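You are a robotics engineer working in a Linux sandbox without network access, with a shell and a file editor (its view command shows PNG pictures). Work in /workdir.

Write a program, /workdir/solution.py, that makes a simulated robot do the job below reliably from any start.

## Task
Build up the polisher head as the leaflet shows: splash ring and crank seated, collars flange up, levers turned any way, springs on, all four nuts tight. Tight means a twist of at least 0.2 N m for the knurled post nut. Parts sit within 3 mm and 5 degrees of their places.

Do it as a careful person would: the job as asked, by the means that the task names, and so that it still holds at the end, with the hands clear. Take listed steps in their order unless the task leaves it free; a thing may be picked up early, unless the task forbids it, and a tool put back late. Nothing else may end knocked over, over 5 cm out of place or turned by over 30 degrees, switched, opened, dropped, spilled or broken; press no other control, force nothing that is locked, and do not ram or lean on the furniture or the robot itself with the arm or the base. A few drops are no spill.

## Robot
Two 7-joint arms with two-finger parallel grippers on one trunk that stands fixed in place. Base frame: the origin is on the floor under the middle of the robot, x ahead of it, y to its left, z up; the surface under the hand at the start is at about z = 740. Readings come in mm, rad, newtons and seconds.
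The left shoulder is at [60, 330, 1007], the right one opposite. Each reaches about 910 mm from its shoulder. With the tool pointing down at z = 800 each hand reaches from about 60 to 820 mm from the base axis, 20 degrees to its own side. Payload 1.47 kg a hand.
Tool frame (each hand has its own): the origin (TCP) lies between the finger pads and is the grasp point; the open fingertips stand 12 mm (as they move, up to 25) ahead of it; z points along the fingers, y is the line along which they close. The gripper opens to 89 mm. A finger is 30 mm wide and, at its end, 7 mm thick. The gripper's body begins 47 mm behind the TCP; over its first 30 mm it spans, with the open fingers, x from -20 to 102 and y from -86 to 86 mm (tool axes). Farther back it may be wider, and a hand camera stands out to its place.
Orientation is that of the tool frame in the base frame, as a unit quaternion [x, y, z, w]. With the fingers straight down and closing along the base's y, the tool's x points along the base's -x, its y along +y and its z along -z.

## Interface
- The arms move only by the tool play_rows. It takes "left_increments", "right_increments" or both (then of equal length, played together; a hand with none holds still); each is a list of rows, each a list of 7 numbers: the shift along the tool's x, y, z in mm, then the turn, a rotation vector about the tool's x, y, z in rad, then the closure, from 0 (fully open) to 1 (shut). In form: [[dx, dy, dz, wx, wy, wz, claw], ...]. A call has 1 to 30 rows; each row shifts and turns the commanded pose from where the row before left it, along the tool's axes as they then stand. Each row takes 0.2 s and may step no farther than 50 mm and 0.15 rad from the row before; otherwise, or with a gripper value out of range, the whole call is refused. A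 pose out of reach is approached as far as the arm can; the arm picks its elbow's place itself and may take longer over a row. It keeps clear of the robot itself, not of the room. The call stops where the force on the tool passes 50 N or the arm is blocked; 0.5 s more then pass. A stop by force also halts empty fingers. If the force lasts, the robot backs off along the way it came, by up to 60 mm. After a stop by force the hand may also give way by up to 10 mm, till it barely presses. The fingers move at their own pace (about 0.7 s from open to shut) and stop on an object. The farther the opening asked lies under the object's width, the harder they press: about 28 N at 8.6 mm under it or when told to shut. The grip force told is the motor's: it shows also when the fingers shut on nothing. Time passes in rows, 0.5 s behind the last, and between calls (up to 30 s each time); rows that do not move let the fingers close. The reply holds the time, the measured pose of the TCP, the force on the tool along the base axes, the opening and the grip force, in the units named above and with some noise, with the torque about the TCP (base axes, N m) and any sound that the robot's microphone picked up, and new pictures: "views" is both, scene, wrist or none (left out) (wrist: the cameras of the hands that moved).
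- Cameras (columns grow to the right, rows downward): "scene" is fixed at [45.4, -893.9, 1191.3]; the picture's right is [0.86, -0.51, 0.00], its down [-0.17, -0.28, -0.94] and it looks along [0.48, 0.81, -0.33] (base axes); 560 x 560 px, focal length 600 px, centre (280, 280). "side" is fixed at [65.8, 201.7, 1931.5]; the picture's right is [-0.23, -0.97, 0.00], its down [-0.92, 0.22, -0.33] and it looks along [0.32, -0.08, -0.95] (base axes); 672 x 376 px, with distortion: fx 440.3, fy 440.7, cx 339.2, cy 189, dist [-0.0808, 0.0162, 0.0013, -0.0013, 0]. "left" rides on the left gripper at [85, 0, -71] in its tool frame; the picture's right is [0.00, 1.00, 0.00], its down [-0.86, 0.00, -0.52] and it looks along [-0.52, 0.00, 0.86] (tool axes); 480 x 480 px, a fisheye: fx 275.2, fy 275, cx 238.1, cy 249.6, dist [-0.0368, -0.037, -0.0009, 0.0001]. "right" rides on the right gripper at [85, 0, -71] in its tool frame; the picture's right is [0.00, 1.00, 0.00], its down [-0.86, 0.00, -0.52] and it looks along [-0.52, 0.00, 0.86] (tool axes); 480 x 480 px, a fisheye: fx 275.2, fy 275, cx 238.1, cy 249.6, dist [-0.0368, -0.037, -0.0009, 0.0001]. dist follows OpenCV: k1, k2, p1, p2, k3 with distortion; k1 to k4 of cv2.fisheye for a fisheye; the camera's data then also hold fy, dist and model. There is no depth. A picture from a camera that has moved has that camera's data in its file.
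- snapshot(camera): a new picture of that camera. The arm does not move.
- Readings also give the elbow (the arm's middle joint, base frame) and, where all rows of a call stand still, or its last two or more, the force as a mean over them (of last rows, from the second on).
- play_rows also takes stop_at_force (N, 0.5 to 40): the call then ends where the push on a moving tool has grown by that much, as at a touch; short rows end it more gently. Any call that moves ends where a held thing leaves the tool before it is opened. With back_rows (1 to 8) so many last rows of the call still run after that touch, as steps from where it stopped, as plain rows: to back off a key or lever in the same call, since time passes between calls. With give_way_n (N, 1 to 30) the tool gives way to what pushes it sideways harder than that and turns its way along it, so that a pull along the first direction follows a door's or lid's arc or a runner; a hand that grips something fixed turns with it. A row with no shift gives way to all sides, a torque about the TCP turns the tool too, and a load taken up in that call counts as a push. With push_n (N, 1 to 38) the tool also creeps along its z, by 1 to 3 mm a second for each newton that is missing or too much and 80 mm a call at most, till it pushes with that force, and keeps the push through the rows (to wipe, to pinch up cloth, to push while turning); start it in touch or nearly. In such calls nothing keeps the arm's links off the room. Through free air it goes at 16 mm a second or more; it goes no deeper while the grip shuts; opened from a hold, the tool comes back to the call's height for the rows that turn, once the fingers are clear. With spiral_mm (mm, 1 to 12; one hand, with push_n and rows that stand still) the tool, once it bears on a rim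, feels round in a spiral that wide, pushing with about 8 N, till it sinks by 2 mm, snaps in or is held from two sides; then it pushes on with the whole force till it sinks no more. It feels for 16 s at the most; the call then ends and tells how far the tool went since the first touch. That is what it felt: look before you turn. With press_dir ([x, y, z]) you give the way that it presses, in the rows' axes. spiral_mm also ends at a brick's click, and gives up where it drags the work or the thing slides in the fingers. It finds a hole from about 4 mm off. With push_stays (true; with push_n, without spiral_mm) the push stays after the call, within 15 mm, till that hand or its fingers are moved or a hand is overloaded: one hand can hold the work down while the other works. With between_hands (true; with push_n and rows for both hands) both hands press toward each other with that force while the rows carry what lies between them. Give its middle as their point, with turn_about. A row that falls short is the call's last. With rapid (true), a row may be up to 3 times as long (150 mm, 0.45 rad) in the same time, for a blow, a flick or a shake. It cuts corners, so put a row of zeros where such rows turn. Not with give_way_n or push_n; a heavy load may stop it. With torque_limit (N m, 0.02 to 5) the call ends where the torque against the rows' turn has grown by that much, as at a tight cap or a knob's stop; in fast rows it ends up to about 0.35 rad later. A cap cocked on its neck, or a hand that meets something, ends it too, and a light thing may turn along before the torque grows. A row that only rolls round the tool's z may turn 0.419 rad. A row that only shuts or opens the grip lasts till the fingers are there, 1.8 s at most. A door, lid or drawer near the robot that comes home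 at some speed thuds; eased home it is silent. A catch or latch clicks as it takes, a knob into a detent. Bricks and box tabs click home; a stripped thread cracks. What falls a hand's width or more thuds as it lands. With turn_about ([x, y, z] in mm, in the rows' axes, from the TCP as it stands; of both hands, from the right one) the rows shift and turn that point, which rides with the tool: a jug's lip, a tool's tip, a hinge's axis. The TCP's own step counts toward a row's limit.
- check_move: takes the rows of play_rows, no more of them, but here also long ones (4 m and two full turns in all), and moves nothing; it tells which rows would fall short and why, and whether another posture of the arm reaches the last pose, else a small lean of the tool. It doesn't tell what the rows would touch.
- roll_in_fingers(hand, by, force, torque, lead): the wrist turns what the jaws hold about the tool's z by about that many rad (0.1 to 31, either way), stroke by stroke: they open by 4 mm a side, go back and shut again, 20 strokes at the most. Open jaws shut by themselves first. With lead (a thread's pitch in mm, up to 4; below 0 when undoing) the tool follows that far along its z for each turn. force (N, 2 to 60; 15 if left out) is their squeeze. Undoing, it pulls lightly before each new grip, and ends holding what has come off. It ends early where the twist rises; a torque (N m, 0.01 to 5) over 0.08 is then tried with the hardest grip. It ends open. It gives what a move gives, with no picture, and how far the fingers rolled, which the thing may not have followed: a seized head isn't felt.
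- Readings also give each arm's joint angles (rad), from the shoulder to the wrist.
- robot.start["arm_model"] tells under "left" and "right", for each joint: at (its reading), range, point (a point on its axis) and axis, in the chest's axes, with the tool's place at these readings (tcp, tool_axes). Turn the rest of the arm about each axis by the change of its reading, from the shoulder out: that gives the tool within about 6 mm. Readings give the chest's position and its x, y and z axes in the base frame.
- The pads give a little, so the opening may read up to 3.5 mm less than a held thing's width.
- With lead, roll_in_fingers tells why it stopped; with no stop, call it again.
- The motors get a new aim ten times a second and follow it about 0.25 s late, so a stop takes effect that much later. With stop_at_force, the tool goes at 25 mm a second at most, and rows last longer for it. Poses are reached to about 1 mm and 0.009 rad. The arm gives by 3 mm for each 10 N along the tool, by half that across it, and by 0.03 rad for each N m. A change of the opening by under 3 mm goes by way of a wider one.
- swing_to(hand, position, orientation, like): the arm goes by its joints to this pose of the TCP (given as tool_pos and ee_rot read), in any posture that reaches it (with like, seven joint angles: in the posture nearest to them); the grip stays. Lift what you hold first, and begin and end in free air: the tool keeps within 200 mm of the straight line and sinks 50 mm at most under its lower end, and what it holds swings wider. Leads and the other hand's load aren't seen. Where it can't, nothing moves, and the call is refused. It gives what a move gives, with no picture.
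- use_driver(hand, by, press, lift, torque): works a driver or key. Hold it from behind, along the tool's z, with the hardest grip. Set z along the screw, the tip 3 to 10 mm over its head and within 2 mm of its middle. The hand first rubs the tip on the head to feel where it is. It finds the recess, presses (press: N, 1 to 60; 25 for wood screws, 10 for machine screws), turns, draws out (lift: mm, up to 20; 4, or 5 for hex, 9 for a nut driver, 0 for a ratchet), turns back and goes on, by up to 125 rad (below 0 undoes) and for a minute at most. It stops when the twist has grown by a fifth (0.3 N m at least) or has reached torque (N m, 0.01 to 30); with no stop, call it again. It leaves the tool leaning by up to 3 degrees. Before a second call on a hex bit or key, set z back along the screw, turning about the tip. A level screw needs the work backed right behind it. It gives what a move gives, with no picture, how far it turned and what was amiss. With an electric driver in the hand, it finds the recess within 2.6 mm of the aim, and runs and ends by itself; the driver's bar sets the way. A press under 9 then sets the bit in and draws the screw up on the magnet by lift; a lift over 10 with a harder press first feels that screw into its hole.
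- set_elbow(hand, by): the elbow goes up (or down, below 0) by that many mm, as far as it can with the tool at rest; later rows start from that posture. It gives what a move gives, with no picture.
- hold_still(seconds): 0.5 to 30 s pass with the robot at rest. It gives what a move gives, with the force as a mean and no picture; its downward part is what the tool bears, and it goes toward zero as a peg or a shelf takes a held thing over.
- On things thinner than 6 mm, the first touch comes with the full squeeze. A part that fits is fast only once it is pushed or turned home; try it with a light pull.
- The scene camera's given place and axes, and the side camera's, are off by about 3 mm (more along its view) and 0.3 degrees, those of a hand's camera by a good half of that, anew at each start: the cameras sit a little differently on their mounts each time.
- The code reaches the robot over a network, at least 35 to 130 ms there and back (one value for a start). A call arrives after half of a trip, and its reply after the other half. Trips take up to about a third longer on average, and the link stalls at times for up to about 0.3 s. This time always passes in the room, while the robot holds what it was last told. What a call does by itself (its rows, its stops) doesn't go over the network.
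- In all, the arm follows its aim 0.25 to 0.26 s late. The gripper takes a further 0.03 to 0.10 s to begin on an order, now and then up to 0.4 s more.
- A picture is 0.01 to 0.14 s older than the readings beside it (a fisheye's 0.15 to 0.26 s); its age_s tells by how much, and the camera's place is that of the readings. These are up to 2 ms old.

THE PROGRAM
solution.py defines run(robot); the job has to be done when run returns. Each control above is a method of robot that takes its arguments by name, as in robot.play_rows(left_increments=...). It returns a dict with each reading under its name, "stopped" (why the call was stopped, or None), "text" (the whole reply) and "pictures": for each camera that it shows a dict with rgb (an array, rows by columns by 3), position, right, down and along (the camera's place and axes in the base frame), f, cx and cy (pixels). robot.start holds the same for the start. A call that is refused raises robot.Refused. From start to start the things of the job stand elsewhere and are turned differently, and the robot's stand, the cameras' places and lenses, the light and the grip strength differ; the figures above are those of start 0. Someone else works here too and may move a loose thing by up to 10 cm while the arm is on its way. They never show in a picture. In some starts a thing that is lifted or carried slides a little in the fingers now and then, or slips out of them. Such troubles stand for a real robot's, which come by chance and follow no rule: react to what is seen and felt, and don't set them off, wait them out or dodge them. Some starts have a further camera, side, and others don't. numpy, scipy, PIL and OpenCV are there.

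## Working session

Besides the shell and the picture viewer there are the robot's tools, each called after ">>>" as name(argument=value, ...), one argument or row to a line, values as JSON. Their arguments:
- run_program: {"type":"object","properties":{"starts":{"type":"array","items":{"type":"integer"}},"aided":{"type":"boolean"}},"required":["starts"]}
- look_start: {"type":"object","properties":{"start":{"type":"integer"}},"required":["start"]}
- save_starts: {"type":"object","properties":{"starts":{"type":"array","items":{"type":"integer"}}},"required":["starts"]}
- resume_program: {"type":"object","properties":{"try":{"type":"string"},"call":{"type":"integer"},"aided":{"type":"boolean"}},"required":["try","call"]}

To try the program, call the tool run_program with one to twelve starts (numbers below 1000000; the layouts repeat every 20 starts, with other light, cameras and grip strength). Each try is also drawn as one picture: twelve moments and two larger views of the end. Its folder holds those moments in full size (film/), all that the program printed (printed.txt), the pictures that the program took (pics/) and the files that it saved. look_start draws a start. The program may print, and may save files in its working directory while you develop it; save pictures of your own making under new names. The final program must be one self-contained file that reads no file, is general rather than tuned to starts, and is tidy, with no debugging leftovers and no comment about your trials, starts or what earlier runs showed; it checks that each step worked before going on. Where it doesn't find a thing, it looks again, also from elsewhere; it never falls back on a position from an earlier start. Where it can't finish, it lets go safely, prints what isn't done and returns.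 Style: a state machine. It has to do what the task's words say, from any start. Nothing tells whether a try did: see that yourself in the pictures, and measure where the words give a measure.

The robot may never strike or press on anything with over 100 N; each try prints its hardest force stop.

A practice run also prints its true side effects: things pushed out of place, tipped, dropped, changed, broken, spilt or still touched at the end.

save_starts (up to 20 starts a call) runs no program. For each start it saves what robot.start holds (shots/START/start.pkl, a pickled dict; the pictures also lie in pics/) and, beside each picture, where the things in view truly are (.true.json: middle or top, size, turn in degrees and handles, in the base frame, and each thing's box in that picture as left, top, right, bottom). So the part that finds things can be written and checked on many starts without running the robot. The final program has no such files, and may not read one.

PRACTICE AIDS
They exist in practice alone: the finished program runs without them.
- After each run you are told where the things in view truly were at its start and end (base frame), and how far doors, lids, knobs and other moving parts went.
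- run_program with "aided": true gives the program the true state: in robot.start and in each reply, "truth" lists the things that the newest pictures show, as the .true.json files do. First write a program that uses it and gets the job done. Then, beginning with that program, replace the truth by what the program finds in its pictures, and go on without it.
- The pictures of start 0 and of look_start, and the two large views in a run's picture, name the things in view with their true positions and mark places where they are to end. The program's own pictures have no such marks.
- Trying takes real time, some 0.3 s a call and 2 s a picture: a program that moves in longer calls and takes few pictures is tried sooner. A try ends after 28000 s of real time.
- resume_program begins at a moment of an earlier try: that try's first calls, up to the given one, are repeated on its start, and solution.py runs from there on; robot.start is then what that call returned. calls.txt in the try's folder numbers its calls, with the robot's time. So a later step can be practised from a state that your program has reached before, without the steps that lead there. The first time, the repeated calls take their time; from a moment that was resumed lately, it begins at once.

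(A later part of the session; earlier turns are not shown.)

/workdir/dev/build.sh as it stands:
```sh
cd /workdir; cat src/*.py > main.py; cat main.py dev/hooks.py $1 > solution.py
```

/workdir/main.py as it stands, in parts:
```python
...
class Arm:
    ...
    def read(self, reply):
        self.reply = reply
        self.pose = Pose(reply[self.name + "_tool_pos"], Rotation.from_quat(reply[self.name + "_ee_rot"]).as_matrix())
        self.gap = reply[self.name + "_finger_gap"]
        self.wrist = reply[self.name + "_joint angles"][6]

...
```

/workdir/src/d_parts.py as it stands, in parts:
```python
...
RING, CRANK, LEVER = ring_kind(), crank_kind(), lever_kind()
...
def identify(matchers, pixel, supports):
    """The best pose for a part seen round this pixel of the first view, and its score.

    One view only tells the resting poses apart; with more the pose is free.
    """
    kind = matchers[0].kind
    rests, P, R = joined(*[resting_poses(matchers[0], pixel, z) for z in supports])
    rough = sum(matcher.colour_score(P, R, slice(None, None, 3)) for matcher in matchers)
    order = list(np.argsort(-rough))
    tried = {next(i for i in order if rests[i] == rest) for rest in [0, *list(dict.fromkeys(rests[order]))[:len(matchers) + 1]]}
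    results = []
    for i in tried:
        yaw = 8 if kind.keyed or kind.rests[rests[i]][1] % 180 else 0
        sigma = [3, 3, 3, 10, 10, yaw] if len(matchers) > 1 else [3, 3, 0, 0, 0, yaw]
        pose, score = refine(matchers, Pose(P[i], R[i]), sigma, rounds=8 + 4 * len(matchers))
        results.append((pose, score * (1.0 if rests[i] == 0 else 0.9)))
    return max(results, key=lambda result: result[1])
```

```bash
cd /workdir && cat src/e_bench.py src/f_arm.py
```

```text
# ---------------------------------------------------------------- what is on the bench

def middle_of(kind):
    return (kind.skin[0].min(0) + kind.skin[0].max(0)) / 2


def pads(pose, offsets):
    return [pose.apply([x, y, 0])[:2] for x, y in offsets]


class Bench:
    """The fixtures, the loose parts and the parts already in place."""

    def __init__(self, plate, strip, leaflet, outline):
        self.plate, self.strip, self.leaflet, self.outline = plate, strip, leaflet, outline
        self.loose, self.placed = [], []

    @property
    def posts(self):
        return pads(self.plate, itertools.product((-POST_OFFSET, POST_OFFSET), repeat=2))

    @property
    def pegs(self):
        return pads(self.strip, [(0, y) for y in PEG_OFFSETS]) if self.strip else []

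    def seats(self, kind):
        """The places of this kind that are still empty."""
        centres = self.posts if kind.count == 4 else [self.plate.p[:2]]
        return [Pose([*centre, kind.seat], self.plate.R) for centre in centres
                if not any(part.kind is kind and flat_distance(part.pose.p, centre) < 20 for part in self.placed)]

    def supports(self, point):
        """The heights on which a part near this point may rest."""
        if self.strip and np.all(np.abs(self.strip.local(point)[:2]) < np.add(STRIP_HALF, 20)):
            return [BENCH, STRIP_TOP]
        return [BENCH]

    def fixture_points(self):
        clouds = [self.plate.apply(block(PLATE_HALF + 2, PLATE_HALF + 2, BENCH - PLATE_TOP, 0, 6.0)),
                  self.plate.apply(lathe([(0, BOSS_TOP - PLATE_TOP), (BOSS_RADIUS, BOSS_TOP - PLATE_TOP)], 6.0)[0]),
                  pin(7, BOSS_TOP, STUB_TOP, self.plate.p[:2])]
        clouds += [pin(POST_RADIUS, PLATE_TOP, POST_TIP, post) for post in self.posts]
        clouds += [pin(PEG_RADIUS, STRIP_TOP, PEG_TOP, peg) for peg in self.pegs]
        if self.strip:
            clouds.append(self.strip.apply(block(*STRIP_HALF, BENCH - STRIP_TOP, 0, 4.0)))
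        if self.leaflet:
            half, slope, back = LEAFLET_HALF + 8, [LEAFLET_DEPTH, 0, LEAFLET_HEIGHT], [LEAFLET_DEPTH, 0, 0]
            clouds.append(self.leaflet.apply(sheet([-8, -half, 0], slope, [0, 2 * half, 0], 7.0)))
            sides = [sheet([-8, y, 0], back, [0, 0, LEAFLET_HEIGHT], 7.0) for y in (-half, half)]
            clouds += [self.leaflet.apply(p[p[:, 2] * LEAFLET_DEPTH < (p[:, 0] + 8) * LEAFLET_HEIGHT]) for p in sides]
        return np.concatenate(clouds)

    def obstacles(self, without=None):
        """Points on everything but one part."""
        return np.concatenate([self.fixture_points()] + [part.points[::2] for part in self.loose + self.placed if part is not without])

    def free_spots(self, part):
        """Points on the mat with room for this part, and how much room each has to spare."""
        spots = sheet([*self.outline.min(0)[:2], BENCH], *np.diag(np.ptp(self.outline, axis=0))[:2], 15.0)
        sides = ConvexHull(self.outline[:, :2]).equations
        inside = -(spots[:, :2] @ sides[:, :2].T + sides[:, 2]).max(1)
        room = np.minimum(cKDTree(self.obstacles(part)[:, :2]).query(spots[:, :2])[0], inside)
        spare = room - np.linalg.norm(part.kind.skin[0][:, :2] - middle_of(part.kind)[:2], axis=1).max()
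        return spots[spare > 15], spare[spare > 15]

    # Finding the loose parts.

    def searchable(self, view):
        """For each colour, the pixels where it can only belong to a loose part."""
        room = ~view.mask_of([np.concatenate([self.outline, self.outline - UP])])
        known = [body for part in self.placed if part.kind is not RING for body in part.bodies]
        if self.leaflet:
            wedge = [(x, y, z) for y in (-LEAFLET_HALF - 8, LEAFLET_HALF + 8) for x, z in (
                (-5, 0), (LEAFLET_DEPTH + 30, 0), (LEAFLET_DEPTH + 30, LEAFLET_HEIGHT + 60))]
            known.append(self.leaflet.apply(wedge))
        coloured = ~grown(room | view.mask_of(known), 3)
        steel = [self.plate.apply(box_corners(PLATE_HALF + 2, PLATE_HALF + 2, BENCH - PLATE_TOP, 0))]
        steel += [drum_corners(POST_RADIUS + 1, PLATE_TOP, POST_TIP, post) for post in self.posts]
        steel += [drum_corners(PEG_RADIUS + 1, STRIP_TOP, PEG_TOP, peg) for peg in self.pegs]
        return {"blue": coloured, "brass": coloured.copy(), "grey": coloured & ~view.mask_of(steel, 2)}

    def update(self, view, held=None):
        """Checks the known parts against a view, forgets those that are gone and adds new ones."""
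        free = self.searchable(view)

        def explain(part, margin=3):
            cover = view.mask_of(part.bodies, margin)
            for mask in free.values():
                mask &= ~cover

        if held:
            explain(held, 12)
        for part in sorted(self.loose, key=lambda part: np.linalg.norm(part.pose.p - view.pose.p)):
            if steepness(view, part.pose.p) > 0.55 and not self.confirm(part, view, free[part.kind.colour]):
                self.loose.remove(part)
            else:
                explain(part)
        for colour, mask in free.items():
            for _ in range(2):
                new = [part for part in map(functools.partial(self.recognise, view, colour, mask), blobs(view, colour, mask)) if part]
                for part in new:
                    self.add(part)
                    explain(part)
                if not new:
                    break

    def confirm(self, part, view, mask):
        """Measures a known part again; False if the view shows that it is not there."""
        matcher = Matcher(part.kind, view, view.evidence(part.kind.colour, mask), part.pose.p)
        judged, agreement = matcher.agreement(part.pose)
        if judged < 0.7 or (agreement > 0.2 and matcher.range > max(part.seen_from, 200)):
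            return True
        pose, _ = refine([matcher], part.pose, [2, 2, 0, 0, 0, 4 * (part.kind.keyed or part.pose.tilt > 45)], rounds=10)
        if matcher.agreement(pose)[1] < 0.2:
            return matcher.range > 1.5 * part.seen_from and agreement > -0.6
        part.pose, part.seen_from = pose, matcher.range
        return True

    def recognise(self, view, colour, mask, blob):
        """The part that best explains a blob of this colour; None if none does."""
        pixel, point, area = blob
        evidence, best = view.evidence(colour, mask), (None, 0.0)
        for kind in KINDS:
            matcher = Matcher(kind, view, evidence, point)
            if kind.colour != colour or not 0.2 < area / (np.pi * kind.radius ** 2 * (1 + kind.keyed)) < 3.5:
                continue
            pose, score = identify([matcher], pixel, self.supports(point))
            judged, agreement = matcher.agreement(pose)
            if judged > 0.7 and agreement > 0.35 and score > best[1]:
                best = (Part(kind, pose, matcher.range), score)
        return best[0]

    def inspect(self, part, views):
        """Finds a part's full pose from two views; False if they do not both show it."""
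        matchers, middle = [], part.points.mean(0)
        for view in views:
            others = view.mask_of([body for other in self.loose if other is not part for body in other.bodies], 1)
            mask = self.searchable(view)[part.kind.colour] & ~others
            matchers.append(Matcher(part.kind, view, view.evidence(part.kind.colour, mask), middle))
        near = [blob for blob in blobs(view, part.kind.colour, mask) if flat_distance(blob[1], middle) < 35]
        if not near:
            return False
        pixel = np.average([blob[0] for blob in near], 0, [blob[2] for blob in near])
        pose, _ = identify(matchers[::-1], pixel, self.supports(middle))
        if min(matcher.agreement(pose)[1] for matcher in matchers) < 0.4:
            return False
        part.pose, part.seen_from, part.inspected = self.settled(part.kind, pose), matchers[0].range, True
        return True

    def settled(self, kind, pose):
        """The pose with what is known of how parts rest: on a support, and square if nearly so."""
        for roll, pitch in kind.rests[:1] if kind is LEVER else kind.rests:
            rest = turn("y", pitch) @ turn("x", roll)
            if angle_between(pose.R[2], rest[2]) < (5 if kind is LEVER else 20):
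                pose = Pose(pose.p, tipped(pose.R @ rest[2], UP) @ pose.R)
        lowest = pose.apply(kind.skin[0])[:, 2].min()
        support = min(self.supports(pose.p), key=lambda z: abs(z - lowest))
        return pose.shifted((support - lowest) * UP) if abs(support - lowest) < 4 else pose

    def add(self, new):
        """Adds a part; of two that are in the same place, the one seen from nearer is kept."""
        middle = new.points.mean(0)
        twins = [part for part in self.loose if part.kind.colour == new.kind.colour
                 and flat_distance(part.points.mean(0), middle) < 0.6 * (part.kind.radius + new.kind.radius)]
        if all(twin.seen_from > new.seen_from for twin in twins):
            self.loose = [part for part in self.loose if part not in twins] + [new]


def steepness(view, point):
    """The sine of the camera's elevation over a point."""
    return float(unit(view.pose.p - point)[2])


def blobs(view, colour, mask):
    """Pixel, place and area (mm², as the camera faces it) of each patch of a colour."""
    shown = view.evidence(colour, mask) > 0.2
    shown = cv2.morphologyEx(np.uint8(shown), cv2.MORPH_OPEN, np.ones((2, 2), np.uint8)) > 0
    count, labels = cv2.connectedComponents(np.uint8(grown(shown, 2)))
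    found = []
    for label in range(1, count):
        rows, columns = np.nonzero(shown & (labels == label))
        pixel = np.array([columns.mean(), rows.mean()])
        point = view.point_at(pixel, BENCH + 15)
        area = len(rows) * (np.linalg.norm(point - view.pose.p) / view.focal[0]) ** 2
        if area > 60 and steepness(view, point) > 0.55:
            found.append((pixel, point, area))
    return found


# ---------------------------------------------------------------- the arms

class Trouble(Exception):
    """A step did not work."""


def facing_down(position, yaw):
    return Pose(position, turn("z", yaw) @ DOWN)


def lean_and_yaw(R):
    """Splits a tool's rotation into a lean from straight down (rotation vector) and a yaw."""
    lean = tipped(-UP, R[:, 2])
    return Rotation.from_matrix(lean).as_rotvec(), heading((lean.T @ R @ DOWN)[:, 0])


class Arm:
    """One arm with its gripper and camera.

    The wrist's swing is the tool's yaw counted from where the camera faces the arm's own shoulder;
    the last joint covers it from about 0 to 360 degrees and cannot go round.
    """

    OPEN, REACH, WRIST_LIMIT = 89.0, 628.0, 2.6

    def __init__(self, robot, name):
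        self.robot, self.name, self.side = robot, name, 1 if name == "left" else -1
        start = robot.start
        self.shoulder = np.add(start["chest position"], start["arm_model"][name]["point"][0] @ np.array(start["chest axes"]))
        self.claw, self.mount_error = 0.0, np.zeros(3)
        self.read(start)

    def read(self, reply):
        self.reply = reply
        self.pose = Pose(reply[self.name + "_tool_pos"], Rotation.from_quat(reply[self.name + "_ee_rot"]).as_matrix())
        self.gap = reply[self.name + "_finger_gap"]
        self.wrist = reply[self.name + "_joint angles"][6]

    def view(self, reply=None):
        """The picture of a reply, by default the last."""
        reply = reply or self.reply
        tool = Pose(reply[self.name + "_tool_pos"], Rotation.from_quat(reply[self.name + "_ee_rot"]).as_matrix())
        return View(reply["pictures"][self.name], tool, reply[self.name + "_finger_gap"], self.mount_error)

    # Where the arm can go.

    def swing(self, pose):
        swing = self.side * (lean_and_yaw(pose.R)[1] - heading(pose.p - self.shoulder)) % 360
        if pose is self.pose:
            swing += 360 * round((np.degrees(self.wrist) + 180 - swing) / 360)
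        return swing

    def swung(self, position, swing):
        """The pose straight down over a point with this swing."""
        return facing_down(position, heading(np.subtract(position, self.shoulder)) + self.side * swing)

    def stretch(self, pose):
        """How far the arm has to reach for a pose, as a share of what it can."""
        flange, along = pose.backed(247).p - self.shoulder, pose.R[:, 2]
        return np.linalg.norm(flange - 76 * unit(flange - (flange @ along) * along)) / self.REACH

    def reaches(self, pose):
        return self.stretch(pose) < 1 and 20 < self.swing(pose) < 340

    def path(self, start, goal, step=40.0, angle=0.14):
        """Poses from start to goal, no more than a step (mm) and an angle (rad) apart."""
        (lean0, _), (lean1, _) = lean_and_yaw(start.R), lean_and_yaw(goal.R)
        swing0, swing1 = self.swing(start), self.swing(goal)

        def at(t):
            level = self.swung(start.p + t * (goal.p - start.p), swing0 + t * (swing1 - swing0))
            return Pose(level.p, Rotation.from_rotvec(lean0 + t * (lean1 - lean0)).as_matrix() @ level.R)

        probes = Rotation.from_matrix([at(t).R for t in np.linspace(0, 1, 13)])
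        turning = 12 * (probes[:-1].inv() * probes[1:]).magnitude().max()
        count = int(max(np.linalg.norm(goal.p - start.p) / step, turning / angle)) + 1
        return [at(t) for t in np.linspace(0, 1, count + 1)[1:]]

    def rows(self, waypoints, step=40.0, angle=0.14):
        """The rows that lead through the waypoints, with a pause at each."""
        rows, last = [], self.pose
        for waypoint in waypoints:
            for pose in self.path(last, waypoint, step, angle):
                move = last.inverse() @ pose
                rows.append([*move.p.tolist(), *Rotation.from_matrix(move.R).as_rotvec().tolist(), self.claw])
                last = pose
            rows.append(self.still())
            last = waypoint
        return rows

    def can_follow(self, waypoints):
        rows = [row for row in self.rows(waypoints, 400.0, 1.2) if any(row[:6])]
        try:
            return self.name + " hand would fall short" not in self.robot.check_move(**{self.name + "_increments": rows})
        except self.robot.Refused:
            return False

    # Moving.

    def still(self):
        return [0.0] * 6 + [self.claw]

    def play(self, rows, look=False, **options):
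        """Plays any number of rows; returns why they were stopped, or None."""
        calls = [rows[i:i + 30] for i in range(0, len(rows), 30)]
        for call in calls:
            views = "wrist" if look and call is calls[-1] else "none"
            self.read(self.robot.play_rows(**{self.name + "_increments": call}, views=views, **options))
            if self.reply["stopped"]:
                break
        return self.reply["stopped"]

    def move(self, *waypoints, look=False, step=40.0):
        """Goes through free air; with look, returns the view from the last waypoint."""
        stopped = self.play(self.rows(waypoints, step) + [self.still()] * look, look)
        if stopped or np.linalg.norm(self.pose.p - waypoints[-1].p) > 12:
            raise Trouble(f"the {self.name} hand did not get to its aim: {stopped}")
        return self.view() if look else None

    def look(self):
        self.play([self.still()], look=True)
        return self.view()

    def home_in(self, goal, tolerance=0.5):
        """Corrects small errors by shifts alone, since turns bring new ones."""
        for _ in range(4):
            if flat_distance(self.pose.p, goal.p) < tolerance:
                break
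            self.move(Pose(goal.p, self.pose.R))

    def feel(self, goal, force=6.0, step=3.0):
        """Goes slowly to the goal; True if a touch ends the move."""
        return bool(self.play(self.rows([goal], step)[:-1], stop_at_force=force))

    def set_gap(self, gap):
        """Sets the opening that the next rows ask for."""
        self.claw = float(np.clip(1 - gap / self.OPEN, 0, 1))

    def grip(self, gap):
        self.set_gap(gap)
        self.play([self.still()])

    def roll(self, angle, advance=0.0, **options):
        """Rolls about the tool's z (rad) while going this far along it; returns why it was stopped, or None."""
        count = int(abs(angle) / 0.41) + 1
        return self.play([[0.0, 0.0, advance / count, 0.0, 0.0, angle / count, self.claw]] * count, **options)

    def roll_room(self, direction):
        """How far (rad) the wrist can still roll clockwise (1) or counter-clockwise (-1)."""
        return max(self.WRIST_LIMIT + direction * self.side * self.wrist, 0.0)


def gripper_boxes(gap):
    """Lower and upper corners of boxes round the gripper (tool frame); all but the fingers have a margin."""
    half, tip = gap / 2, fingertip(gap)
    knuckle_y, knuckle_z = np.interp(gap, [8, 40, 89], [56, 70, 86]), np.interp(gap, [8, 40, 89], [-40, -47, -66])
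    boxes = [((-30, -60, -90), (30, 60, -42)), ((-46, -60, -160), (46, 60, -90)), ((-52, -52, -300), (52, 52, -160)),
             ((66, -24, -104), (116, 24, -56)), ((20, -21, -140), (100, 21, -84)), ((-66, -26, -126), (-30, 26, -72))]
    for x, y0, y1, z0, z1 in ((15, half, half + 7.5, tip - 42, tip), (11, half, half + 15, tip - 52, tip - 10),
                              (18, half + 3, half + 36, -90, tip - 44), (20, half + 3, knuckle_y + 5, -90, knuckle_z + 12)):
        boxes += [((-x, y0, z0), (x, y1, z1)), ((-x, -y1, z0), (x, -y0, z1))]
    return np.array(boxes, float)


def clearance(tool, boxes, obstacles=np.zeros((0, 3)), floor=BENCH):
    """The least distance from boxes that ride on the tool to the floor and to obstacle points within 30 mm."""
    centres, halves = boxes.mean(1), np.ptp(boxes, axis=1) / 2
    room = float((tool.apply(centres)[:, 2] - halves @ np.abs(tool.R[2])).min()) - floor
    points = tool.local(obstacles[obstacles[:, 2] > floor + room - 30])
    points = points[np.all((points > boxes[:, 0].min(0) - 30) & (points < boxes[:, 1].max(0) + 30), 1)]
    if len(points):
        beyond = np.maximum(np.abs(points[:, None] - centres) - halves, 0)
        room = min(room, float(np.sqrt(dot(beyond, beyond).min())))
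    return room
```

```bash
cd /workdir && cat src/g_plan.py
```

```text
# ---------------------------------------------------------------- planning a pick and place

LOOSE_TOP = BENCH + 36      # no loose part reaches higher, wherever it is moved
MIN_ROOM, MAX_LEAN = 1.0, 56.0


@dataclass
class Grip:
    pose: Pose           # of the tool in the part's frame
    width: float
    square: bool         # along the part's axis, so that it can be seated
    cost: float = 0.0


@dataclass
class Plan:
    arm: Arm
    grip: Grip
    opening: float
    goal: Pose           # of the part
    seats: bool          # the goal is the part's place on the head, not a spot on the mat


def grips(part):
    """The ways to take hold of a part."""
    kind = part.kind
    above = fingertip(kind.width) - kind.depth
    if kind is RING:
        return [Grip(Pose(R=turn("z", a)) @ Pose([0, y, above], DOWN), kind.width, True) for a in range(0, 360, 15) for y in (-88, 88)]
    if kind is LEVER:
        by_hub = [Grip(facing_down([0, 0, above + higher], a + b), kind.width, True, abs(b) / 10 + higher)
                  for a in (0, 180) for b in (0, -20, 20) for higher in (0, 4)]
        by_handle = [Grip(HANDLE @ Pose([0, 0, 36], turn("y", -90) @ turn("x", roll) @ turn("z", a) @ DOWN).backed(20), 13.5, False)
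                     for roll in range(0, 360, 6) for a in (0, 180)]
        return by_hub + by_handle
    if part.pose.tilt < 30:
        return [Grip(facing_down([0, 0, above], a), kind.width, True) for a in range(0, 360, 15)]
    return lying_grips(part)


def lying_grips(part):
    """Leaning grips across a round part that lies on its side or upside down, with the corners of the pads."""
    kind, found = part.kind, []
    below = np.r_[part.pose.apply([0, 0, -kind.height / 2])[:2], part.points[:, 2].min() + 2]
    yaws = range(0, 360, 30) if part.pose.tilt > 150 else heading(part.pose.R[:, 2]) + np.array([0, 180])
    for yaw, pitch, back in itertools.product(yaws, (-50, -40, -30, 30, 40, 50), (4, 8, 12)):
        R = turn("z", yaw) @ DOWN @ turn("y", pitch)
        corner = R @ [15 * -np.sign(R[2, 0]), 0, fingertip(kind.width)]
        tool = Pose(below - back * unit(R[:, 2] * [1, 1, 0]) - corner, R)
        found.append(Grip(part.pose.inverse() @ tool, kind.width, False, back / 4))
    return found


def release_gap(grip, opening):
    return opening if grip.square else grip.width + 8


def hover_over(tool, gap):
    """Where the hand waits and looks before it goes down to this pose."""
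    hover = tool.backed(25)
    lowest = min(hover.apply(box_corners(15, gap / 2 + 8, 0, fingertip(gap)))[:, 2])
    return hover.backed(max(LOOSE_TOP + 6 - lowest, 0) / -tool.R[2, 2])


def entry_height(kind):
    """The height of a part's top face when it hangs just over what it goes onto."""
    return {RING: STUB_TOP, CRANK: STUB_TOP}.get(kind, POST_TIP) + kind.height + 6


def hides(obstacles, eye, part):
    """Whether anything stands between the camera and the part."""
    sight = part.pose.p - eye
    share = (obstacles - eye) @ sight / (sight @ sight)
    off = np.linalg.norm(obstacles - eye - share[:, None] * sight, axis=1)
    return bool(np.any((share > 0) & (share < 0.97) & (off < min(part.kind.radius, 20) * share)))


class Planner:
    """Finds an arm, a grip and a goal for one part."""

    def __init__(self, bench, arms, part):
        self.bench, self.arms, self.part = bench, arms, part
        self.obstacles = bench.obstacles(part)
        self.checks = 0

    def plan(self):
        """Straight to a seat if that can be done, else to a spot on the mat from where it can; None if neither."""
        picks = sorted(self.picks(), key=lambda pick: pick[0])
        for places in (self.seat_places, self.mat_places):
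            self.checks = 0
            for _, arm, grip, opening in picks:
                plan = self.first_workable(arm, grip, opening, places)
                if plan:
                    return plan
        return None

    def picks(self):
        """Cost, arm, grip and opening of each way to pick the part up without touching anything else."""
        near = self.obstacles[np.linalg.norm(self.obstacles - self.part.pose.p, axis=1) < 450]
        for grip in grips(self.part):
            tool = self.part.pose @ grip.pose
            lean = angle_between(tool.R[:, 2], -UP)
            arms = [arm for arm in self.arms if lean < MAX_LEAN and arm.reaches(tool) and arm.stretch(tool.shifted(110 * UP)) < 1]
            for slack in (13.0, 8.0) if arms else ():
                boxes = gripper_boxes(grip.width + slack)
                hover = hover_over(tool, grip.width + slack)
                room = min(clearance(pose, boxes, near) for pose in (tool, tool.backed(12), hover, hover.shifted(40 * UP)))
                if room >= MIN_ROOM:
                    room = min(clearance(pose, boxes, near, BENCH - 10) for pose in (tool, hover))
                    cost = grip.cost + max(7 - room, 0) + (13 - slack) / 2 + 4 * hides(near, hover.apply([85, 0, -70]), self.part)
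                    for arm in arms:
                        yield cost + self.turning(arm, arm.pose, tool) + self.tipping(grip), arm, grip, grip.width + slack
                    break

    def tipping(self, grip):
        """Leaning grips cost more, the farther the hand has to lean to stand the part up."""
        return 0.0 if grip.square else angle_between(grip.pose.R[:, 2], -UP) / 3

    @staticmethod
    def turning(arm, start, goal):
        return abs(arm.swing(goal) - arm.swing(start)) / 90 + max(abs(arm.swing(goal) - 180) - 130, 0) / 20

    def first_workable(self, arm, grip, opening, places):
        tool = self.part.pose @ grip.pose
        seats = places == self.seat_places
        boxes = gripper_boxes(release_gap(grip, opening))
        for goal in places(arm, grip):
            there = goal @ grip.pose
            over = there.shifted((entry_height(self.part.kind) - goal.p[2] if seats else 60) * UP)
            if self.checks >= 10:
                break
            if arm.reaches(there) and arm.reaches(over) and all(
                    clearance(pose, boxes, self.obstacles) >= MIN_ROOM for pose in (there, over, there.shifted(15 * UP))):
                self.checks += 1
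                if arm.can_follow([hover_over(tool, opening), tool, tool.shifted(120 * UP), over.shifted(20 * UP), there]):
                    return Plan(arm, grip, opening, goal, seats)
                break
        return None

    def seat_places(self, arm, grip):
        """The empty seats within reach, those that the other arm cannot serve first, each at the best turns."""
        kind, start = self.part.kind, self.part.pose @ grip.pose
        seats = [seat for seat in self.bench.seats(kind) if grip.square and serves(arm, seat)]
        for seat in sorted(seats, key=lambda seat: (sum(serves(a, seat) for a in self.arms), -seat.p[0])):
            goals = [seat @ Pose(R=turn("z", yaw)) for yaw in ([0] if kind is CRANK else range(0, 360, 15))]
            yield from sorted(goals, key=lambda goal: self.turning(arm, start, goal @ grip.pose)
                              + (abs(np.sin(np.radians(2 * heading(seat.local((goal @ grip.pose).p))))) * 4 if kind is RING else 0))

    def mat_places(self, arm, grip):
        """Free spots from where an arm can go on to a seat, with the part as near to upright as the grip allows."""
        stance = self.stance(grip)
        start = self.part.pose @ grip.pose
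        spots = (spot for spot in self.spots if serves(arm, Pose(spot), 0.97) and flat_distance(spot, arm.shoulder) > 230)
        for spot in itertools.islice(spots, 0, 40 if stance else 0, 5):
            goals = [Pose(spot, turn("z", yaw)) @ stance for yaw in range(0, 360, 20)]
            yield from sorted(goals, key=lambda goal: self.turning(arm, start, goal @ grip.pose))

    def spots(self):
        """The free spots that an arm with an empty seat in its reach can serve, best first."""
        helpers = [arm for arm in self.arms if any(serves(arm, seat) for seat in self.bench.seats(self.part.kind))]
        spots, spare = self.bench.free_spots(self.part)
        costs = np.linalg.norm(spots - self.part.pose.p, axis=1) / 6 - np.minimum(spare, 50) + 60 * (spots[:, 0] > self.bench.plate.p[0] + 100)
        return [spot for spot in spots[np.argsort(costs)] if any(serves(arm, Pose(spot), 0.95) for arm in helpers or self.arms)]

    def stance(self, grip):
        """The pose, over a spot, in which the part is let go: as near to standing as the hand can get it. None if too far."""
        kind, boxes = self.part.kind, gripper_boxes(grip.width + 8)
        axis = unit(np.cross(grip.pose.R[:, 2], -UP))
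        leans = [0] if grip.square else [0, 12, 24, 34 if kind is LEVER else 24] + [90] * (self.part.pose.tilt > 135)
        pitches = [kind.rests[0][1]] + [0, -12] * (kind is LEVER and not grip.square)
        options = []
        for lean, pitch in itertools.product(leans, pitches):
            R = turn("y", pitch) @ Rotation.from_rotvec(axis * lean, degrees=True).as_matrix()
            pose = Pose([*(-R @ middle_of(kind))[:2], -(kind.skin[0] @ R[2]).min()], R)
            tool = pose @ grip.pose
            fall = max(MIN_ROOM + 0.5 - clearance(tool, boxes, floor=0.0), 0)
            if fall < 5 and angle_between(tool.R[:, 2], -UP) < MAX_LEAN:
                options.append((lean / 5 + abs(pitch - pitches[0]) / 5 + fall, pose.shifted(fall * UP)))
        return min(options, key=lambda option: option[0])[1] if options else None


def serves(arm, place, limit=1.0):
    """Whether the arm can work straight down at a place, and over it."""
    return arm.stretch(facing_down([*place.p[:2], POST_TIP + 70], 0)) < limit
```

```bash
cd /workdir && cat src/h_job.py dev/hooks.py
```

```text
# ---------------------------------------------------------------- the job

SURVEY_HEIGHT = 1025.0
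SURVEY = {"left": [(380, 500), (400, 180), (600, 400)], "right": [(380, -430), (400, -130), (600, -250)]}
PARKING = {"left": (330, 560, SURVEY_HEIGHT), "right": (330, -520, SURVEY_HEIGHT)}
PITCH, TIGHT = 1.25, 0.35        # the posts' thread (mm) and the twist that the nuts are given (N m)
MAX_TROUBLES, MAX_SEARCHES, MAX_FAILURES, MAX_STEPS = 25, 4, 4, 600


class Job:
    """The state machine: each state is a method that returns the next one, or None at the end."""

    def __init__(self, robot):
        self.robot = robot
        self.arms = [Arm(robot, "right"), Arm(robot, "left")]
        self.arm = None          # the arm at work; the other one is parked
        self.bench = None
        self.part = self.plan = None
        self.held = None         # the pose of the part in the tool's frame while it is in the fingers
        self.loose_nuts = []     # on their posts, but not tight
        self.searches = self.troubles = self.seatings = 0

    def run(self):
        state = self.survey
        for _ in range(MAX_STEPS):
            try:
                state = state()
            except (Trouble, self.robot.Refused) as trouble:
                print(f"{state.__name__}: {trouble}")
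                self.troubles += 1
                state = self.recover if self.troubles < MAX_TROUBLES else None
            if state is None:
                break
        self.finish()

    # Getting about.

    def use(self, arm):
        if self.arm not in (None, arm):
            self.park()
        self.arm = arm

    def park(self):
        arm = self.arm
        self.travel(arm.swung(PARKING[arm.name], np.clip(arm.swing(arm.pose), 30, 330)))

    def travel(self, goal, look=False):
        """Takes the working hand up, over everything and down to the goal."""
        arm = self.arm
        if self.bench is None:
            return arm.move(goal, look=look)
        obstacles = self.bench.obstacles(self.part)
        boxes = np.concatenate([gripper_boxes(arm.gap), gripper_boxes(arm.OPEN * (1 - arm.claw) if self.held is None else arm.gap)])
        if self.held:
            points = self.held.apply(self.part.kind.skin[0])
            boxes = np.concatenate([boxes, [[points.min(0), points.max(0)]]])
        for height, detour in itertools.product((0, 850, 890, 915, 940, 980, 1030, 1080), (False, True)):
            up, over = (pose.at_height(max(height, pose.p[2])) for pose in (arm.pose, goal))
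            route = [up if height > arm.pose.p[2] else arm.pose, over]
            if detour:
                halfway = (up.p + over.p) / 2
                route.insert(1, arm.swung([min(halfway[0], self.bench.plate.p[0]), *halfway[1:]], (arm.swing(up) + arm.swing(over)) / 2))
            poses = [route[0]] + [pose for a, b in zip(route, route[1:]) for pose in arm.path(a, b, 15.0, 0.15)]
            margin = np.clip(3 + max(flat_distance(up.p, over.p), abs(arm.swing(up) - arm.swing(over))) / 3, 3, 15)
            if all(clearance(pose, boxes, obstacles, LOOSE_TOP) >= margin for pose in poses):
                break
        else:
            raise Trouble("there is no free way")
        return arm.move(*[pose for pose in route if pose is not arm.pose], *[goal] * (over.p[2] > goal.p[2]), look=look)

    def look_round(self, arm, spots):
        """The replies, with pictures, from high over these spots."""
        self.use(arm)
        arm.set_gap(arm.OPEN)
        replies = []
        for x, y in spots:
            swing = max(-arm.side * heading([x - arm.shoulder[0], y - arm.shoulder[1]]), 15)
            self.travel(arm.swung([x, y, SURVEY_HEIGHT], swing), look=True)
            replies.append(arm.reply)
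        return replies

    # Finding things.

    def survey(self):
        """Calibrates the cameras and finds the fixtures and the parts."""
        self.searches += 1
        if self.searches > MAX_SEARCHES:
            return None
        self.arm = self.arms[1]
        self.park()
        views = []
        for arm in self.arms:
            replies = self.look_round(arm, self.search_spots(arm))
            arm.mount_error = np.zeros(3)
            error, share = mount_error([arm.view(reply) for reply in replies])
            arm.mount_error = error * (share > 0.5)
            views += [arm.view(reply) for reply in replies]
        plate = find_plate(views)
        plate = plate and refine_plate(views, plate)
        if plate is None:
            print("the plate was not found")
            return self.survey
        chart = Chart(views, BENCH, ("grey", "mat"))
        self.bench = Bench(plate, find_strip(views), find_leaflet(chart, plate), find_outline(chart))
        while views:
            self.bench.update(views.pop())
        self.searches = 0
        return self.measure_plate

    def search_spots(self, arm):
        """Each further search looks from other places."""
        shift = [(0, 0), (-70, -60), (-20, 70), (-100, 30)][(self.searches - 1) % 4]
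        return np.add(SURVEY[arm.name], shift)

    def measure_plate(self):
        """Two close views from opposite sides, so that the camera's errors cancel."""
        plate = self.bench.plate
        self.use(min(self.arms, key=lambda arm: flat_distance(arm.shoulder, plate.p)))
        self.arm.set_gap(self.arm.OPEN)
        poses = sorted((facing_down([*plate.p[:2], 950], plate.yaw + yaw) for yaw in (-90, 90)), key=self.arm.swing)
        plate = refine_plate([self.travel(pose, look=True) for pose in poses], plate)
        if plate is None:
            raise Trouble("the plate is not where it seemed to be")
        self.bench.plate = plate
        return self.choose

    def search(self):
        """Looks for missing parts of the kind that is due."""
        self.searches += 1
        if self.searches > MAX_SEARCHES:
            return None
        for part in self.bench.loose:
            part.seen_from = np.inf
        for arm in sorted(self.arms, key=lambda arm: arm is not self.arm):
            for spot in self.search_spots(arm):
                self.bench.update(arm.view(*self.look_round(arm, [spot])))
                if self.candidates():
                    return self.choose
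        return self.search

    def due(self):
        return next((kind for kind in KINDS if self.bench.seats(kind)), None)

    def candidates(self):
        return [part for part in self.bench.loose if part.kind is self.due() and part.failures < MAX_FAILURES]

    def choose(self):
        """Takes the part next that can go to a seat most directly."""
        self.part = None
        if self.due() is None:
            return None
        if not self.candidates():
            return self.search
        seats = self.bench.seats(self.due())

        def cost(part):
            arms = [arm for arm in self.arms if serves(arm, part.pose)]
            shares = [sum(serves(a, seat) for a in self.arms) for seat in seats if any(serves(arm, seat) for arm in arms)]
            return (part.failures, len(arms) + min(shares) if shares else 9, flat_distance(part.pose.p, self.arm.pose.p))

        self.part = min(self.candidates(), key=cost)
        return self.approach if self.part.inspected or (self.part.kind is not LEVER and self.part.pose.tilt < 1) else self.inspect

    def inspect(self):
        """Two views from side by side tell how a part lies."""
        part = self.part
        middle = part.points.mean(0)
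        arm = min(self.arms, key=lambda arm: arm.stretch(facing_down(middle, 0)) - 0.15 * (arm is self.arm and serves(arm, part.pose)))
        self.use(arm)
        arm.set_gap(arm.OPEN)
        obstacles, boxes = self.bench.obstacles(), gripper_boxes(arm.OPEN)

        def stations(height, swing):
            pose = arm.swung([*middle[:2], height], swing)
            return [pose @ Pose([0, y, 0]) for y in (-60, 60)]

        options = [(height, swing) for height in (905, 950, 1000) for swing in sorted(range(30, 331, 30), key=lambda s: abs(s - arm.swing(arm.pose)))]
        poses = next((poses for poses in itertools.starmap(stations, options) if all(
            arm.reaches(pose) and clearance(pose, boxes, obstacles) > 15 and not hides(
                self.bench.fixture_points(), pose.apply([85, 0, -70]), part) for pose in poses)), None)
        if poses is None:
            poses = stations(1000, 30)
        views = [self.travel(pose, look=True) for pose in sorted(poses, key=lambda pose: flat_distance(pose.p, arm.pose.p))]
        if self.bench.inspect(part, views):
            return self.approach
        part.failures += 1
        self.bench.loose.remove(part)
        self.bench.update(views[-1])
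        return self.choose

    # Picking up.

    def approach(self):
        """Plans the move, goes over the part and measures it once more."""
        part = self.part
        self.plan = plan = Planner(self.bench, self.arms, part).plan()
        if plan is None:
            print(f"no way was found to pick up a {part.kind.name}")
            part.failures += 1
            part.inspected = False
            return self.inspect if part.failures < MAX_FAILURES else self.choose
        self.use(plan.arm)
        self.arm.set_gap(plan.opening)
        tool = part.pose @ plan.grip.pose
        self.bench.update(self.travel(hover_over(tool, plan.opening), look=True))
        if part not in self.bench.loose:
            print(f"a {part.kind.name} is not where it was")
            return self.choose
        now = part.pose @ plan.grip.pose
        if np.linalg.norm(now.p - tool.p) > 8 or clearance(now, gripper_boxes(plan.opening), self.bench.obstacles(part)) < 0.3:
            part.failures += 0.5
            return self.approach
        return self.grasp

    def grasp(self):
        arm, part, plan = self.arm, self.part, self.plan
        tool = part.pose @ plan.grip.pose
        arm.move(tool.backed(np.linalg.norm(arm.pose.p - tool.p)))
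        if arm.feel(tool, step=5.0) and np.linalg.norm(arm.pose.p - tool.p) > 2.5:
            raise Trouble(f"the fingers met something on the way to a {part.kind.name}")
        arm.grip(0)
        if not self.holding():
            raise Trouble(f"the fingers closed to {arm.gap} mm, not on a {part.kind.name}")
        self.held = arm.pose.inverse() @ part.pose
        self.held.p[1] = plan.grip.pose.inverse().p[1]
        self.bench.loose.remove(part)
        self.seatings = 0
        arm.move(arm.pose.backed(22), step=8.0)
        return self.carry

    def holding(self):
        width = self.plan.grip.width
        return (width - 3.5 if self.plan.grip.square else 0.6 * width) < self.arm.gap < width + 3.5

    def carry(self):
        """Takes the part over its goal and measures how it sits in the fingers."""
        arm, plan, kind = self.arm, self.plan, self.part.kind
        lift = entry_height(kind) - plan.goal.p[2] if plan.seats else 45
        view = self.travel((plan.goal @ self.held.inverse()).shifted(lift * UP), look=True)
        if not self.holding():
            raise Trouble(f"the {kind.name} slipped")
        self.measure_hold(view)
        if plan.seats:
            return self.seat
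        self.bench.update(view, Part(kind, arm.pose @ self.held))
        return self.set_down

    def measure_hold(self, view):
        kind, pose = self.part.kind, view.tool @ self.held
        matcher = Matcher(kind, view, view.evidence(kind.colour) if kind in (SPRING, NUT) else None, pose.p)
        sigma = np.array([1.5, 1.5 if kind is RING else 0.3, 1.0, 1.0 if kind is RING else 0.3, 1.5, 3.0 * kind.keyed])
        if not self.plan.grip.square:
            sigma = [2, 1, 2, 4, 3, 2]
        pose, _ = refine([matcher], pose, sigma, view.tool.R, stiffness=3.0, rounds=20)
        self.held = view.tool.inverse() @ pose

    # Putting down.

    def above_goal(self):
        """How far the held part is above its goal."""
        return (self.arm.pose @ self.held).p[2] - self.plan.goal.p[2]

    def seat(self):
        """Lowers the part into its place by touch."""
        arm, plan, kind = self.arm, self.plan, self.part.kind
        if kind is not CRANK:
            carried = (arm.pose @ self.held).R
            plan.goal = Pose(plan.goal.p, tipped(carried[:, 2], UP) @ carried)
        tool = plan.goal @ self.held.inverse()
        over = tool.at_height(arm.pose.p[2])
        arm.move(over)
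        foot = self.held.apply([0, 0, -kind.height])
        arm.home_in(Pose(over.apply(foot) - arm.pose.R @ foot, arm.pose.R))
        arm.feel(arm.pose.shifted(-(self.above_goal() + 4) * UP))
        home = POST_TIP - 3.5 + kind.height - kind.seat if kind is NUT else 2.5
        for attempt in range(3):
            if self.above_goal() < home or not self.holding():
                break
            if kind is CRANK and attempt == 1:
                for angle in (0.15, -0.3, 0.15):
                    arm.play([[0, 0, 0, 0, 0, angle / 5, arm.claw]] * 5, push_n=5, torque_limit=0.2)
            else:
                arm.play([arm.still()] * 2, push_n=9, spiral_mm=2.5 + attempt)
        if not self.holding():
            raise Trouble(f"the {kind.name} slipped")
        if self.above_goal() >= home:
            self.seatings += 1
            if self.seatings > 2:
                raise Trouble(f"the {kind.name} does not go into its place")
            arm.move(arm.pose.at_height(over.p[2]), step=8.0)
            return self.carry
        self.part.pose = plan.goal
        self.bench.placed.append(self.part)
        if kind is NUT:
            self.loose_nuts.append(self.part)
            return self.run_down
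        return self.let_go

    def run_down(self):
        """Spins the nut down its thread with long strokes of the wrist."""
        arm, part = self.arm, self.part
        self.held, final = None, arm.pose.p[2] - self.above_goal()
        height, turned = arm.pose.p[2], 0.0
        while turned < 60:
            angle, before = arm.roll_room(1), arm.wrist
            advance = min(angle * PITCH / (2 * np.pi), max(height - final, 0))
            stopped = arm.roll(angle, advance + (turned < 6), torque_limit=0.25)
            rolled = abs(arm.wrist - before)
            turned, height = turned + rolled, max(height - rolled * PITCH / (2 * np.pi), final)
            arm.grip(self.plan.opening)
            if stopped:
                break
            arm.roll(-arm.roll_room(-1))
            arm.move(facing_down([*part.pose.p[:2], height], lean_and_yaw(arm.pose.R)[1]))
            arm.grip(0)
        return self.tighten

    def tighten(self):
        arm = self.arm
        for _ in range(3):
            arm.read(self.robot.roll_in_fingers(hand=arm.name, by=6, force=25, torque=TIGHT, lead=PITCH))
            if "torque asked" in (arm.reply["stopped"] or ""):
                self.loose_nuts.remove(self.part)
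                break
        return self.let_go

    def let_go(self):
        arm = self.arm
        arm.grip(self.plan.opening)
        self.held = None
        arm.move(arm.pose.at_height(max(arm.pose.p[2] + 30, POST_TIP + 40 if self.part.kind.count == 4 else 0)), step=20.0, look=True)
        print(f"the {self.part.kind.name} is in place")
        self.searches = 0
        return self.choose

    def set_down(self):
        """Stands the part on the mat, for another grip or for the other arm."""
        arm, part, plan = self.arm, self.part, self.plan
        gap = release_gap(plan.grip, plan.opening)
        to_mat = Part(part.kind, arm.pose @ self.held).points[:, 2].min() - BENCH
        down = min(to_mat + 2, clearance(arm.pose, gripper_boxes(gap)) - MIN_ROOM)
        end = arm.pose.shifted(-down * UP)
        if not arm.feel(end.shifted(6 * UP), step=5.0):
            arm.feel(end, force=3.0, step=1.5)
        if arm.pose.p[2] > end.p[2] + 8:
            raise Trouble("the spot on the mat is not free")
        pose = arm.pose @ self.held
        arm.grip(gap)
        self.held = None
        rest = turn("y", part.kind.rests[0][1])
        part.pose = self.bench.settled(part.kind, Pose(pose.p, tipped(pose.R @ rest[2], UP) @ pose.R))
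        part.seen_from, part.inspected = np.inf, False
        part.failures += 0.5
        self.bench.loose.append(part)
        arm.move(hover_over(arm.pose, gap), step=8.0)
        return self.choose

    # When something goes wrong.

    def recover(self):
        """Frees the hand and takes up the job again."""
        arm, part = self.arm, self.part
        if self.bench is None:
            return self.survey
        if self.held and self.holding():
            arm.move(arm.pose.at_height(max(arm.pose.p[2], entry_height(part.kind) + 25)), step=10.0)
            planner, self.plan.seats = Planner(self.bench, [arm], part), False
            goal = next((goal for goal in planner.mat_places(arm, self.plan.grip) if arm.reaches(goal @ self.plan.grip.pose)), None)
            if goal is None:
                return None
            self.plan.goal = goal
            return self.carry
        self.held = None
        if part:
            part.failures += 1
            part.inspected = False
            arm.grip(max(arm.gap, self.plan.opening if self.plan else 0))
        arm.move(arm.pose.backed(30), step=10.0)
        arm.set_gap(arm.OPEN)
        self.bench.update(self.travel(arm.swung([*arm.pose.p[:2], 960], np.clip(arm.swing(arm.pose), 30, 330)), look=True))
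        return self.choose

    def finish(self):
        """Takes the hands clear and reports."""
        try:
            if self.arm:
                self.park()
        except (Trouble, self.robot.Refused) as trouble:
            print(f"finish: {trouble}")
        left = ["everything"] if self.bench is None else [
            f"{len(self.bench.seats(kind))} x {kind.name} to put on" for kind in KINDS if self.bench.seats(kind)]
        left += [f"{len(self.loose_nuts)} x nut to tighten"] * bool(self.loose_nuts)
        print("not done: " + ", ".join(left) if left else "the polisher head is built up")


def run(robot):
    Job(robot).run()


# ==== development hooks ====
import pickle as _pk, time as _tm, traceback as _tb, resource as _rs
np.set_printoptions(precision=1, suppress=True, linewidth=200)
_T = open("trace.txt", "w", buffering=1); _L = open("log.pkl", "wb"); _S = dict(clock=0.0, state="", n=0)
def _t(*a): __builtins__["print"](*a, file=_T) if isinstance(__builtins__, dict) else __builtins__.print(*a, file=_T)
def print(*a): _t("  !!", *a)
class _Proxy:
    def __init__(s, r): s.r = r; s.start = r.start; s.Refused = r.Refused; s.job = None
    def __getattr__(s, name):
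        def call(**k):
            rep = getattr(s.r, name)(**k); _S["n"] += 1
            d = {a: b for a, b in rep.items() if a not in ("pictures",)}
            d["pictures"] = {c: dict(p, rgb=cv2.imencode(".png", p["rgb"])[1]) for c, p in (rep.get("pictures") or {}).items()}
            j = s.job
            _pk.dump(dict(n=_S["n"], state=_S["state"], name=name, args=k, reply=d, hand=j.arm and j.arm.name, kind=j.part and j.part.kind.name,
                          err={a.name: a.mount_error for a in j.arms}, held=j.held and (j.held.p, j.held.R), part=j.part and (j.part.pose.p, j.part.pose.R)), _L); _L.flush()
            if name == "check_move":
                if any("short" in a for a in rep): _t("    check:", rep["text"].replace("\n", " ")[:200])
                return rep
            _S["clock"] = rep["clock"]; h = j.arm.name
            opts = {a: b for a, b in k.items() if "incre" not in a and a not in ("views", "hand")}
            _t(f"    {_S['n']} {rep['clock']:.0f}s {h[0]} n{len(k.get(h + '_increments', []))}", opts or "", rep[h + "_tool_pos"], "F", rep[h + "_wrist_force"], "Tz", rep[h + "_wrist_torque"][2],
               "g", rep[h + "_finger_gap"], "j7 %.1f" % rep[h + "_joint angles"][6], "PIC" if d["pictures"] else "", (rep["stopped"] or "")[:150])
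            return rep
        return call
def _wrap(name):
    f = getattr(Job, name)
    def g(self):
        _S["state"] = name; c = _tm.process_time()
        p = self.part
        _t(f"{name} {_S['clock']:.0f}s", p.kind.name + f" {p.pose.p} tilt {p.pose.tilt:.0f} yaw {p.pose.yaw:.0f} f{p.failures}" if p and name != "choose" else "")
        if name == "choose" and self.bench:
            b = self.bench; pose = lambda q: q and (q.p, q.R)
            _pk.dump(dict(n=_S["n"], bench=dict(plate=pose(b.plate), strip=pose(b.strip), leaflet=pose(b.leaflet), outline=b.outline,
                     loose=[(q.kind.name, pose(q.pose)) for q in b.loose], placed=[(q.kind.name, pose(q.pose)) for q in b.placed])), _L)
        r = f(self)
        if name == "approach" and self.plan:
            q = self.plan; _t("  plan", q.arm.name, "seat" if q.seats else "MAT", q.goal.p, "tilt %.0f" % q.goal.tilt, "open", q.opening, "square", q.grip.square)
        if name == "carry" and self.held:
            n = self.plan.grip.pose.inverse(); _t("  held", self.held.p, "d", self.held.p - n.p, Rotation.from_matrix(self.held.R @ n.R.T).as_rotvec(degrees=True))
        if name in ("survey", "measure_plate") and self.bench:
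            b = self.bench; _t("  plate", b.plate.p.round(2).tolist(), "%.2f" % b.plate.yaw, [a.mount_error for a in self.arms], [sum(q.kind is k for q in b.loose) for k in KINDS])
        if _tm.process_time() - c > 2: _t("  cpu %.1f" % (_tm.process_time() - c))
        return r
    g.__name__ = name; setattr(Job, name, g)
for _n in "survey measure_plate search choose inspect approach grasp carry seat run_down tighten let_go set_down recover".split() + globals().get("_MORE", []):
    if hasattr(Job, _n): _wrap(_n)
def run(robot):
    t = _tm.time(); p = _Proxy(robot); p.job = Job(p)
    try: p.job.run()
    except Exception: _t(_tb.format_exc()); raise
    finally: _t("real %.0f cpu %.0f mem %d" % (_tm.time() - t, _tm.process_time(), _rs.getrusage(_rs.RUSAGE_SELF).ru_maxrss / 1000))
```

```bash
cd /workdir && cat dev/off.py dev/t7.py dev/t8.py; ls runs runs/* | head -80
```

```text
import sys;sys.path.insert(0,'/workdir')
from main import *
import pickle,json,glob
np.set_printoptions(precision=2,suppress=True,linewidth=200)
def tool(l,h): return Pose(l[h+'_tool_pos'],Rotation.from_quat(l[h+'_ee_rot']).as_matrix())
def mkview(l,h,e=(0,0,0)): return View(l['pictures'][h],tool(l,h),l[h+'_finger_gap'],np.array(e,float))
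def start(s): return pickle.load(open(f'/workdir/shots/{s}/start.pkl','rb'))
def runlog(n): return pickle.load(open(glob.glob(f'/workdir/runs/{n:03d}_*')[0]+'/log.pkl','rb'))
def save(n,rgb): cv2.imwrite('/workdir/view/'+n,np.clip(rgb,0,255).astype(np.uint8)[...,::-1])
def grid(ims,cols):
    H=max(i.shape[0] for i in ims);W=max(i.shape[1] for i in ims)
    ims=[cv2.copyMakeBorder(np.clip(i,0,255).astype(np.uint8),0,H-i.shape[0],0,W-i.shape[1],0) for i in ims]
    while len(ims)%cols: ims.append(ims[0]*0)
    return np.vstack([np.hstack(ims[i:i+cols]) for i in range(0,len(ims),cols)])
def classes(v):
    c=v.colours;o=np.zeros(v.rgb.shape)
    for k,col in dict(mat=(0,70,0),steel=(230,230,230),wood=(160,80,30),brass=(255,230,0),blue=(0,80,255),black=(-80,-200,-60)).items(): o+=c[k][...,None]*col
    return o
def rlog(n,s): return pickle.load(open(f'/workdir/runs/{n:03d}_start{s}/log.pkl','rb'))
def truths(L):
    T={}
    for t,h,l in L:
        for th in l.get('truth',[]): T[(th['name'],tuple(th['centre']))]=th
    return list(T.values())
CEN={'splash ring':(0,0,-8),'crank':(0,0,-1.5),'collar':(0,0,-15),'lever':(17,3,-5.8),'spring':(0,0,-9),'nut':(0,0,-8)}
def report(parts,T):
    for p in sorted(parts,key=lambda p:KINDS.index(p.kind)):
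        c=p.pose.apply(CEN[p.kind.name]); th=min(T,key=lambda t:np.linalg.norm(c-t['centre']))
        d=c-th['centre']
        print('%-7s'%p.kind.name[-6:],c,'r%.0f'%p.seen_from,'tilt %.0f'%p.pose.tilt, ('err',d,'tilt',th['tilt'],'dyaw %.1f'%wrap(p.pose.yaw-th['yaw']) if p.kind.keyed else '',th['name'][-6:]) if np.linalg.norm(d)<25 else '-')
def draw(im,v,part,f=1,o=(0,0),col=(255,0,0)):
    m=Matcher(part.kind,v,None,part.pose.p); uv,_,w=m.outline(part.pose.p[None],part.pose.R[None])
    for u in uv[0][w[0]>0.05]: cv2.circle(im,tuple(int(round(c)) for c in (u-o+.5)*f-.5),max(0,int(f//4)),col,-1)
def crop(v,part,n=110,f=2.4,text=''):
    c=np.round(v.project(part.points.mean(0))).astype(int); o=c-n//2
    im=np.pad(v.rgb,((300,300),(300,300),(0,0)))[o[1]+300:o[1]+300+n,o[0]+300:o[0]+300+n]
    im=cv2.resize(im,None,fx=f,fy=f,interpolation=cv2.INTER_CUBIC); draw(im,v,part,f,o)
    cv2.putText(im,text,(3,15),0,0.5,(255,255,0),1); return im
def mkbench(vs):
    p=find_plate(vs);p=refine_plate(vs,p);ch=Chart(vs,BENCH,('grey','mat'))
    return Bench(p,find_strip(vs),find_leaflet(ch,p),find_outline(ch))
from off import *
import time
for s in map(int,sys.argv[1:]):
    L=rlog(10,s); T=truths(L)
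    e={h:mount_error([mkview(l,h) for t,k,l in L if t=='s0'])[0] for h in ('left','right')}
    vs=[mkview(l,h,e[h]) for t,k,l in L if t in('s0','s1','s2') for h in('left','right')]
    t=time.time(); b=mkbench(vs); print(time.time()-t,b.plate.p,b.strip.p,b.leaflet.p,b.leaflet.yaw,b.outline.min(0),b.outline.max(0))
    for v in vs:
        t=time.time(); b.update(v); print(round(time.time()-t,1),len(b.loose),end='; ')
    print(); report(b.loose,T)
    pickle.dump((b,e),open(f'/tmp/b{s}.pkl','wb'))
from off import *
import time
class R:
    Refused=ValueError
    def __init__(s,st): s.start=st
    def check_move(s,**k): return {}
for s in map(int,sys.argv[1:]):
    b,e=pickle.load(open(f'/tmp/b{s}.pkl','rb'))
    for p in b.loose: p.kind=[k for k in KINDS if k.name==p.kind.name][0]
    L=rlog(10,s);T=truths(L)
    cs=sorted([t['centre'] for t in T if 'lever' in t['name']],key=lambda c:c[1])
    for i,c in enumerate(cs):
        p=min(b.loose,key=lambda p:flat_distance(p.points.mean(0),c))
        print(b.inspect(p,[mkview(l,h,e[h]) for t,h,l in L if t.startswith(f'lever{i}')]),end=' '); report([p],T)
    r=R(start(s)); arms=[Arm(r,'right'),Arm(r,'left')]
    for p in sorted(b.loose,key=lambda p:KINDS.index(p.kind)):
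        t=time.time(); pl=Planner(b,arms,p).plan()
        if not pl: print(p.kind.name,p.pose.p,p.pose.tilt,'NO PLAN'); continue
        tool=p.pose@pl.grip.pose; th=pl.goal@pl.grip.pose
        print(p.kind.name,p.pose.p,'%.0f'%p.pose.tilt,pl.arm.name,pl.seats,pl.grip.square,pl.opening,'lean %.0f sw %.0f'%(angle_between(tool.R[:,2],-UP),pl.arm.swing(tool)),'->',pl.goal.p,'tilt %.0f lean %.0f sw %.0f'%(pl.goal.tilt,angle_between(th.R[:,2],-UP),pl.arm.swing(th)),'%.1fs'%(time.time()-t))
runs:
002_start1
003_start0
004_start0
005_start0
006_start0
007_start0
008_start0
009_start0
010_start10
010_start13
010_start18
011_start0

runs/002_start1:
pics

runs/003_start0:
calls.txt
film
film.png
log.pkl
pics
printed.txt
solution.py

runs/004_start0:
calls.txt
film
film.png
log.pkl
pics
printed.txt
solution.py

runs/005_start0:
calls.txt
film
film.png
log.pkl
pics
printed.txt
solution.py

runs/006_start0:
calls.txt
film
film.png
log.pkl
pics
printed.txt
solution.py

runs/007_start0:
calls.txt
film
film.png
log.pkl
pics
printed.txt
solution.py

runs/008_start0:
calls.txt
film
film.png
log.pkl
pics
printed.txt
solution.py

runs/009_start0:
calls.txt
film
film.png
log.pkl
pics
printed.txt
solution.py
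```

```bash
cd /workdir && python - <<'E'
import re
p='src/d_parts.py'; s=open(p).read()
s=s.replace("results.append((pose, score * (1.0 if rests[i] == 0 else 0.9)))","results.append((pose, score * (1.0 if rests[i] == 0 else 0.9 if kind is LEVER or len(matchers) > 1 else 0.75)))")
open(p,'w').write(s)
E
sh dev/build.sh; python -c "import main"; free -m; nproc
```

```text
               total        used        free      shared  buff/cache   available
Mem:            3987         314        3596          13         293        3673
Swap:              0           0           0
2
```

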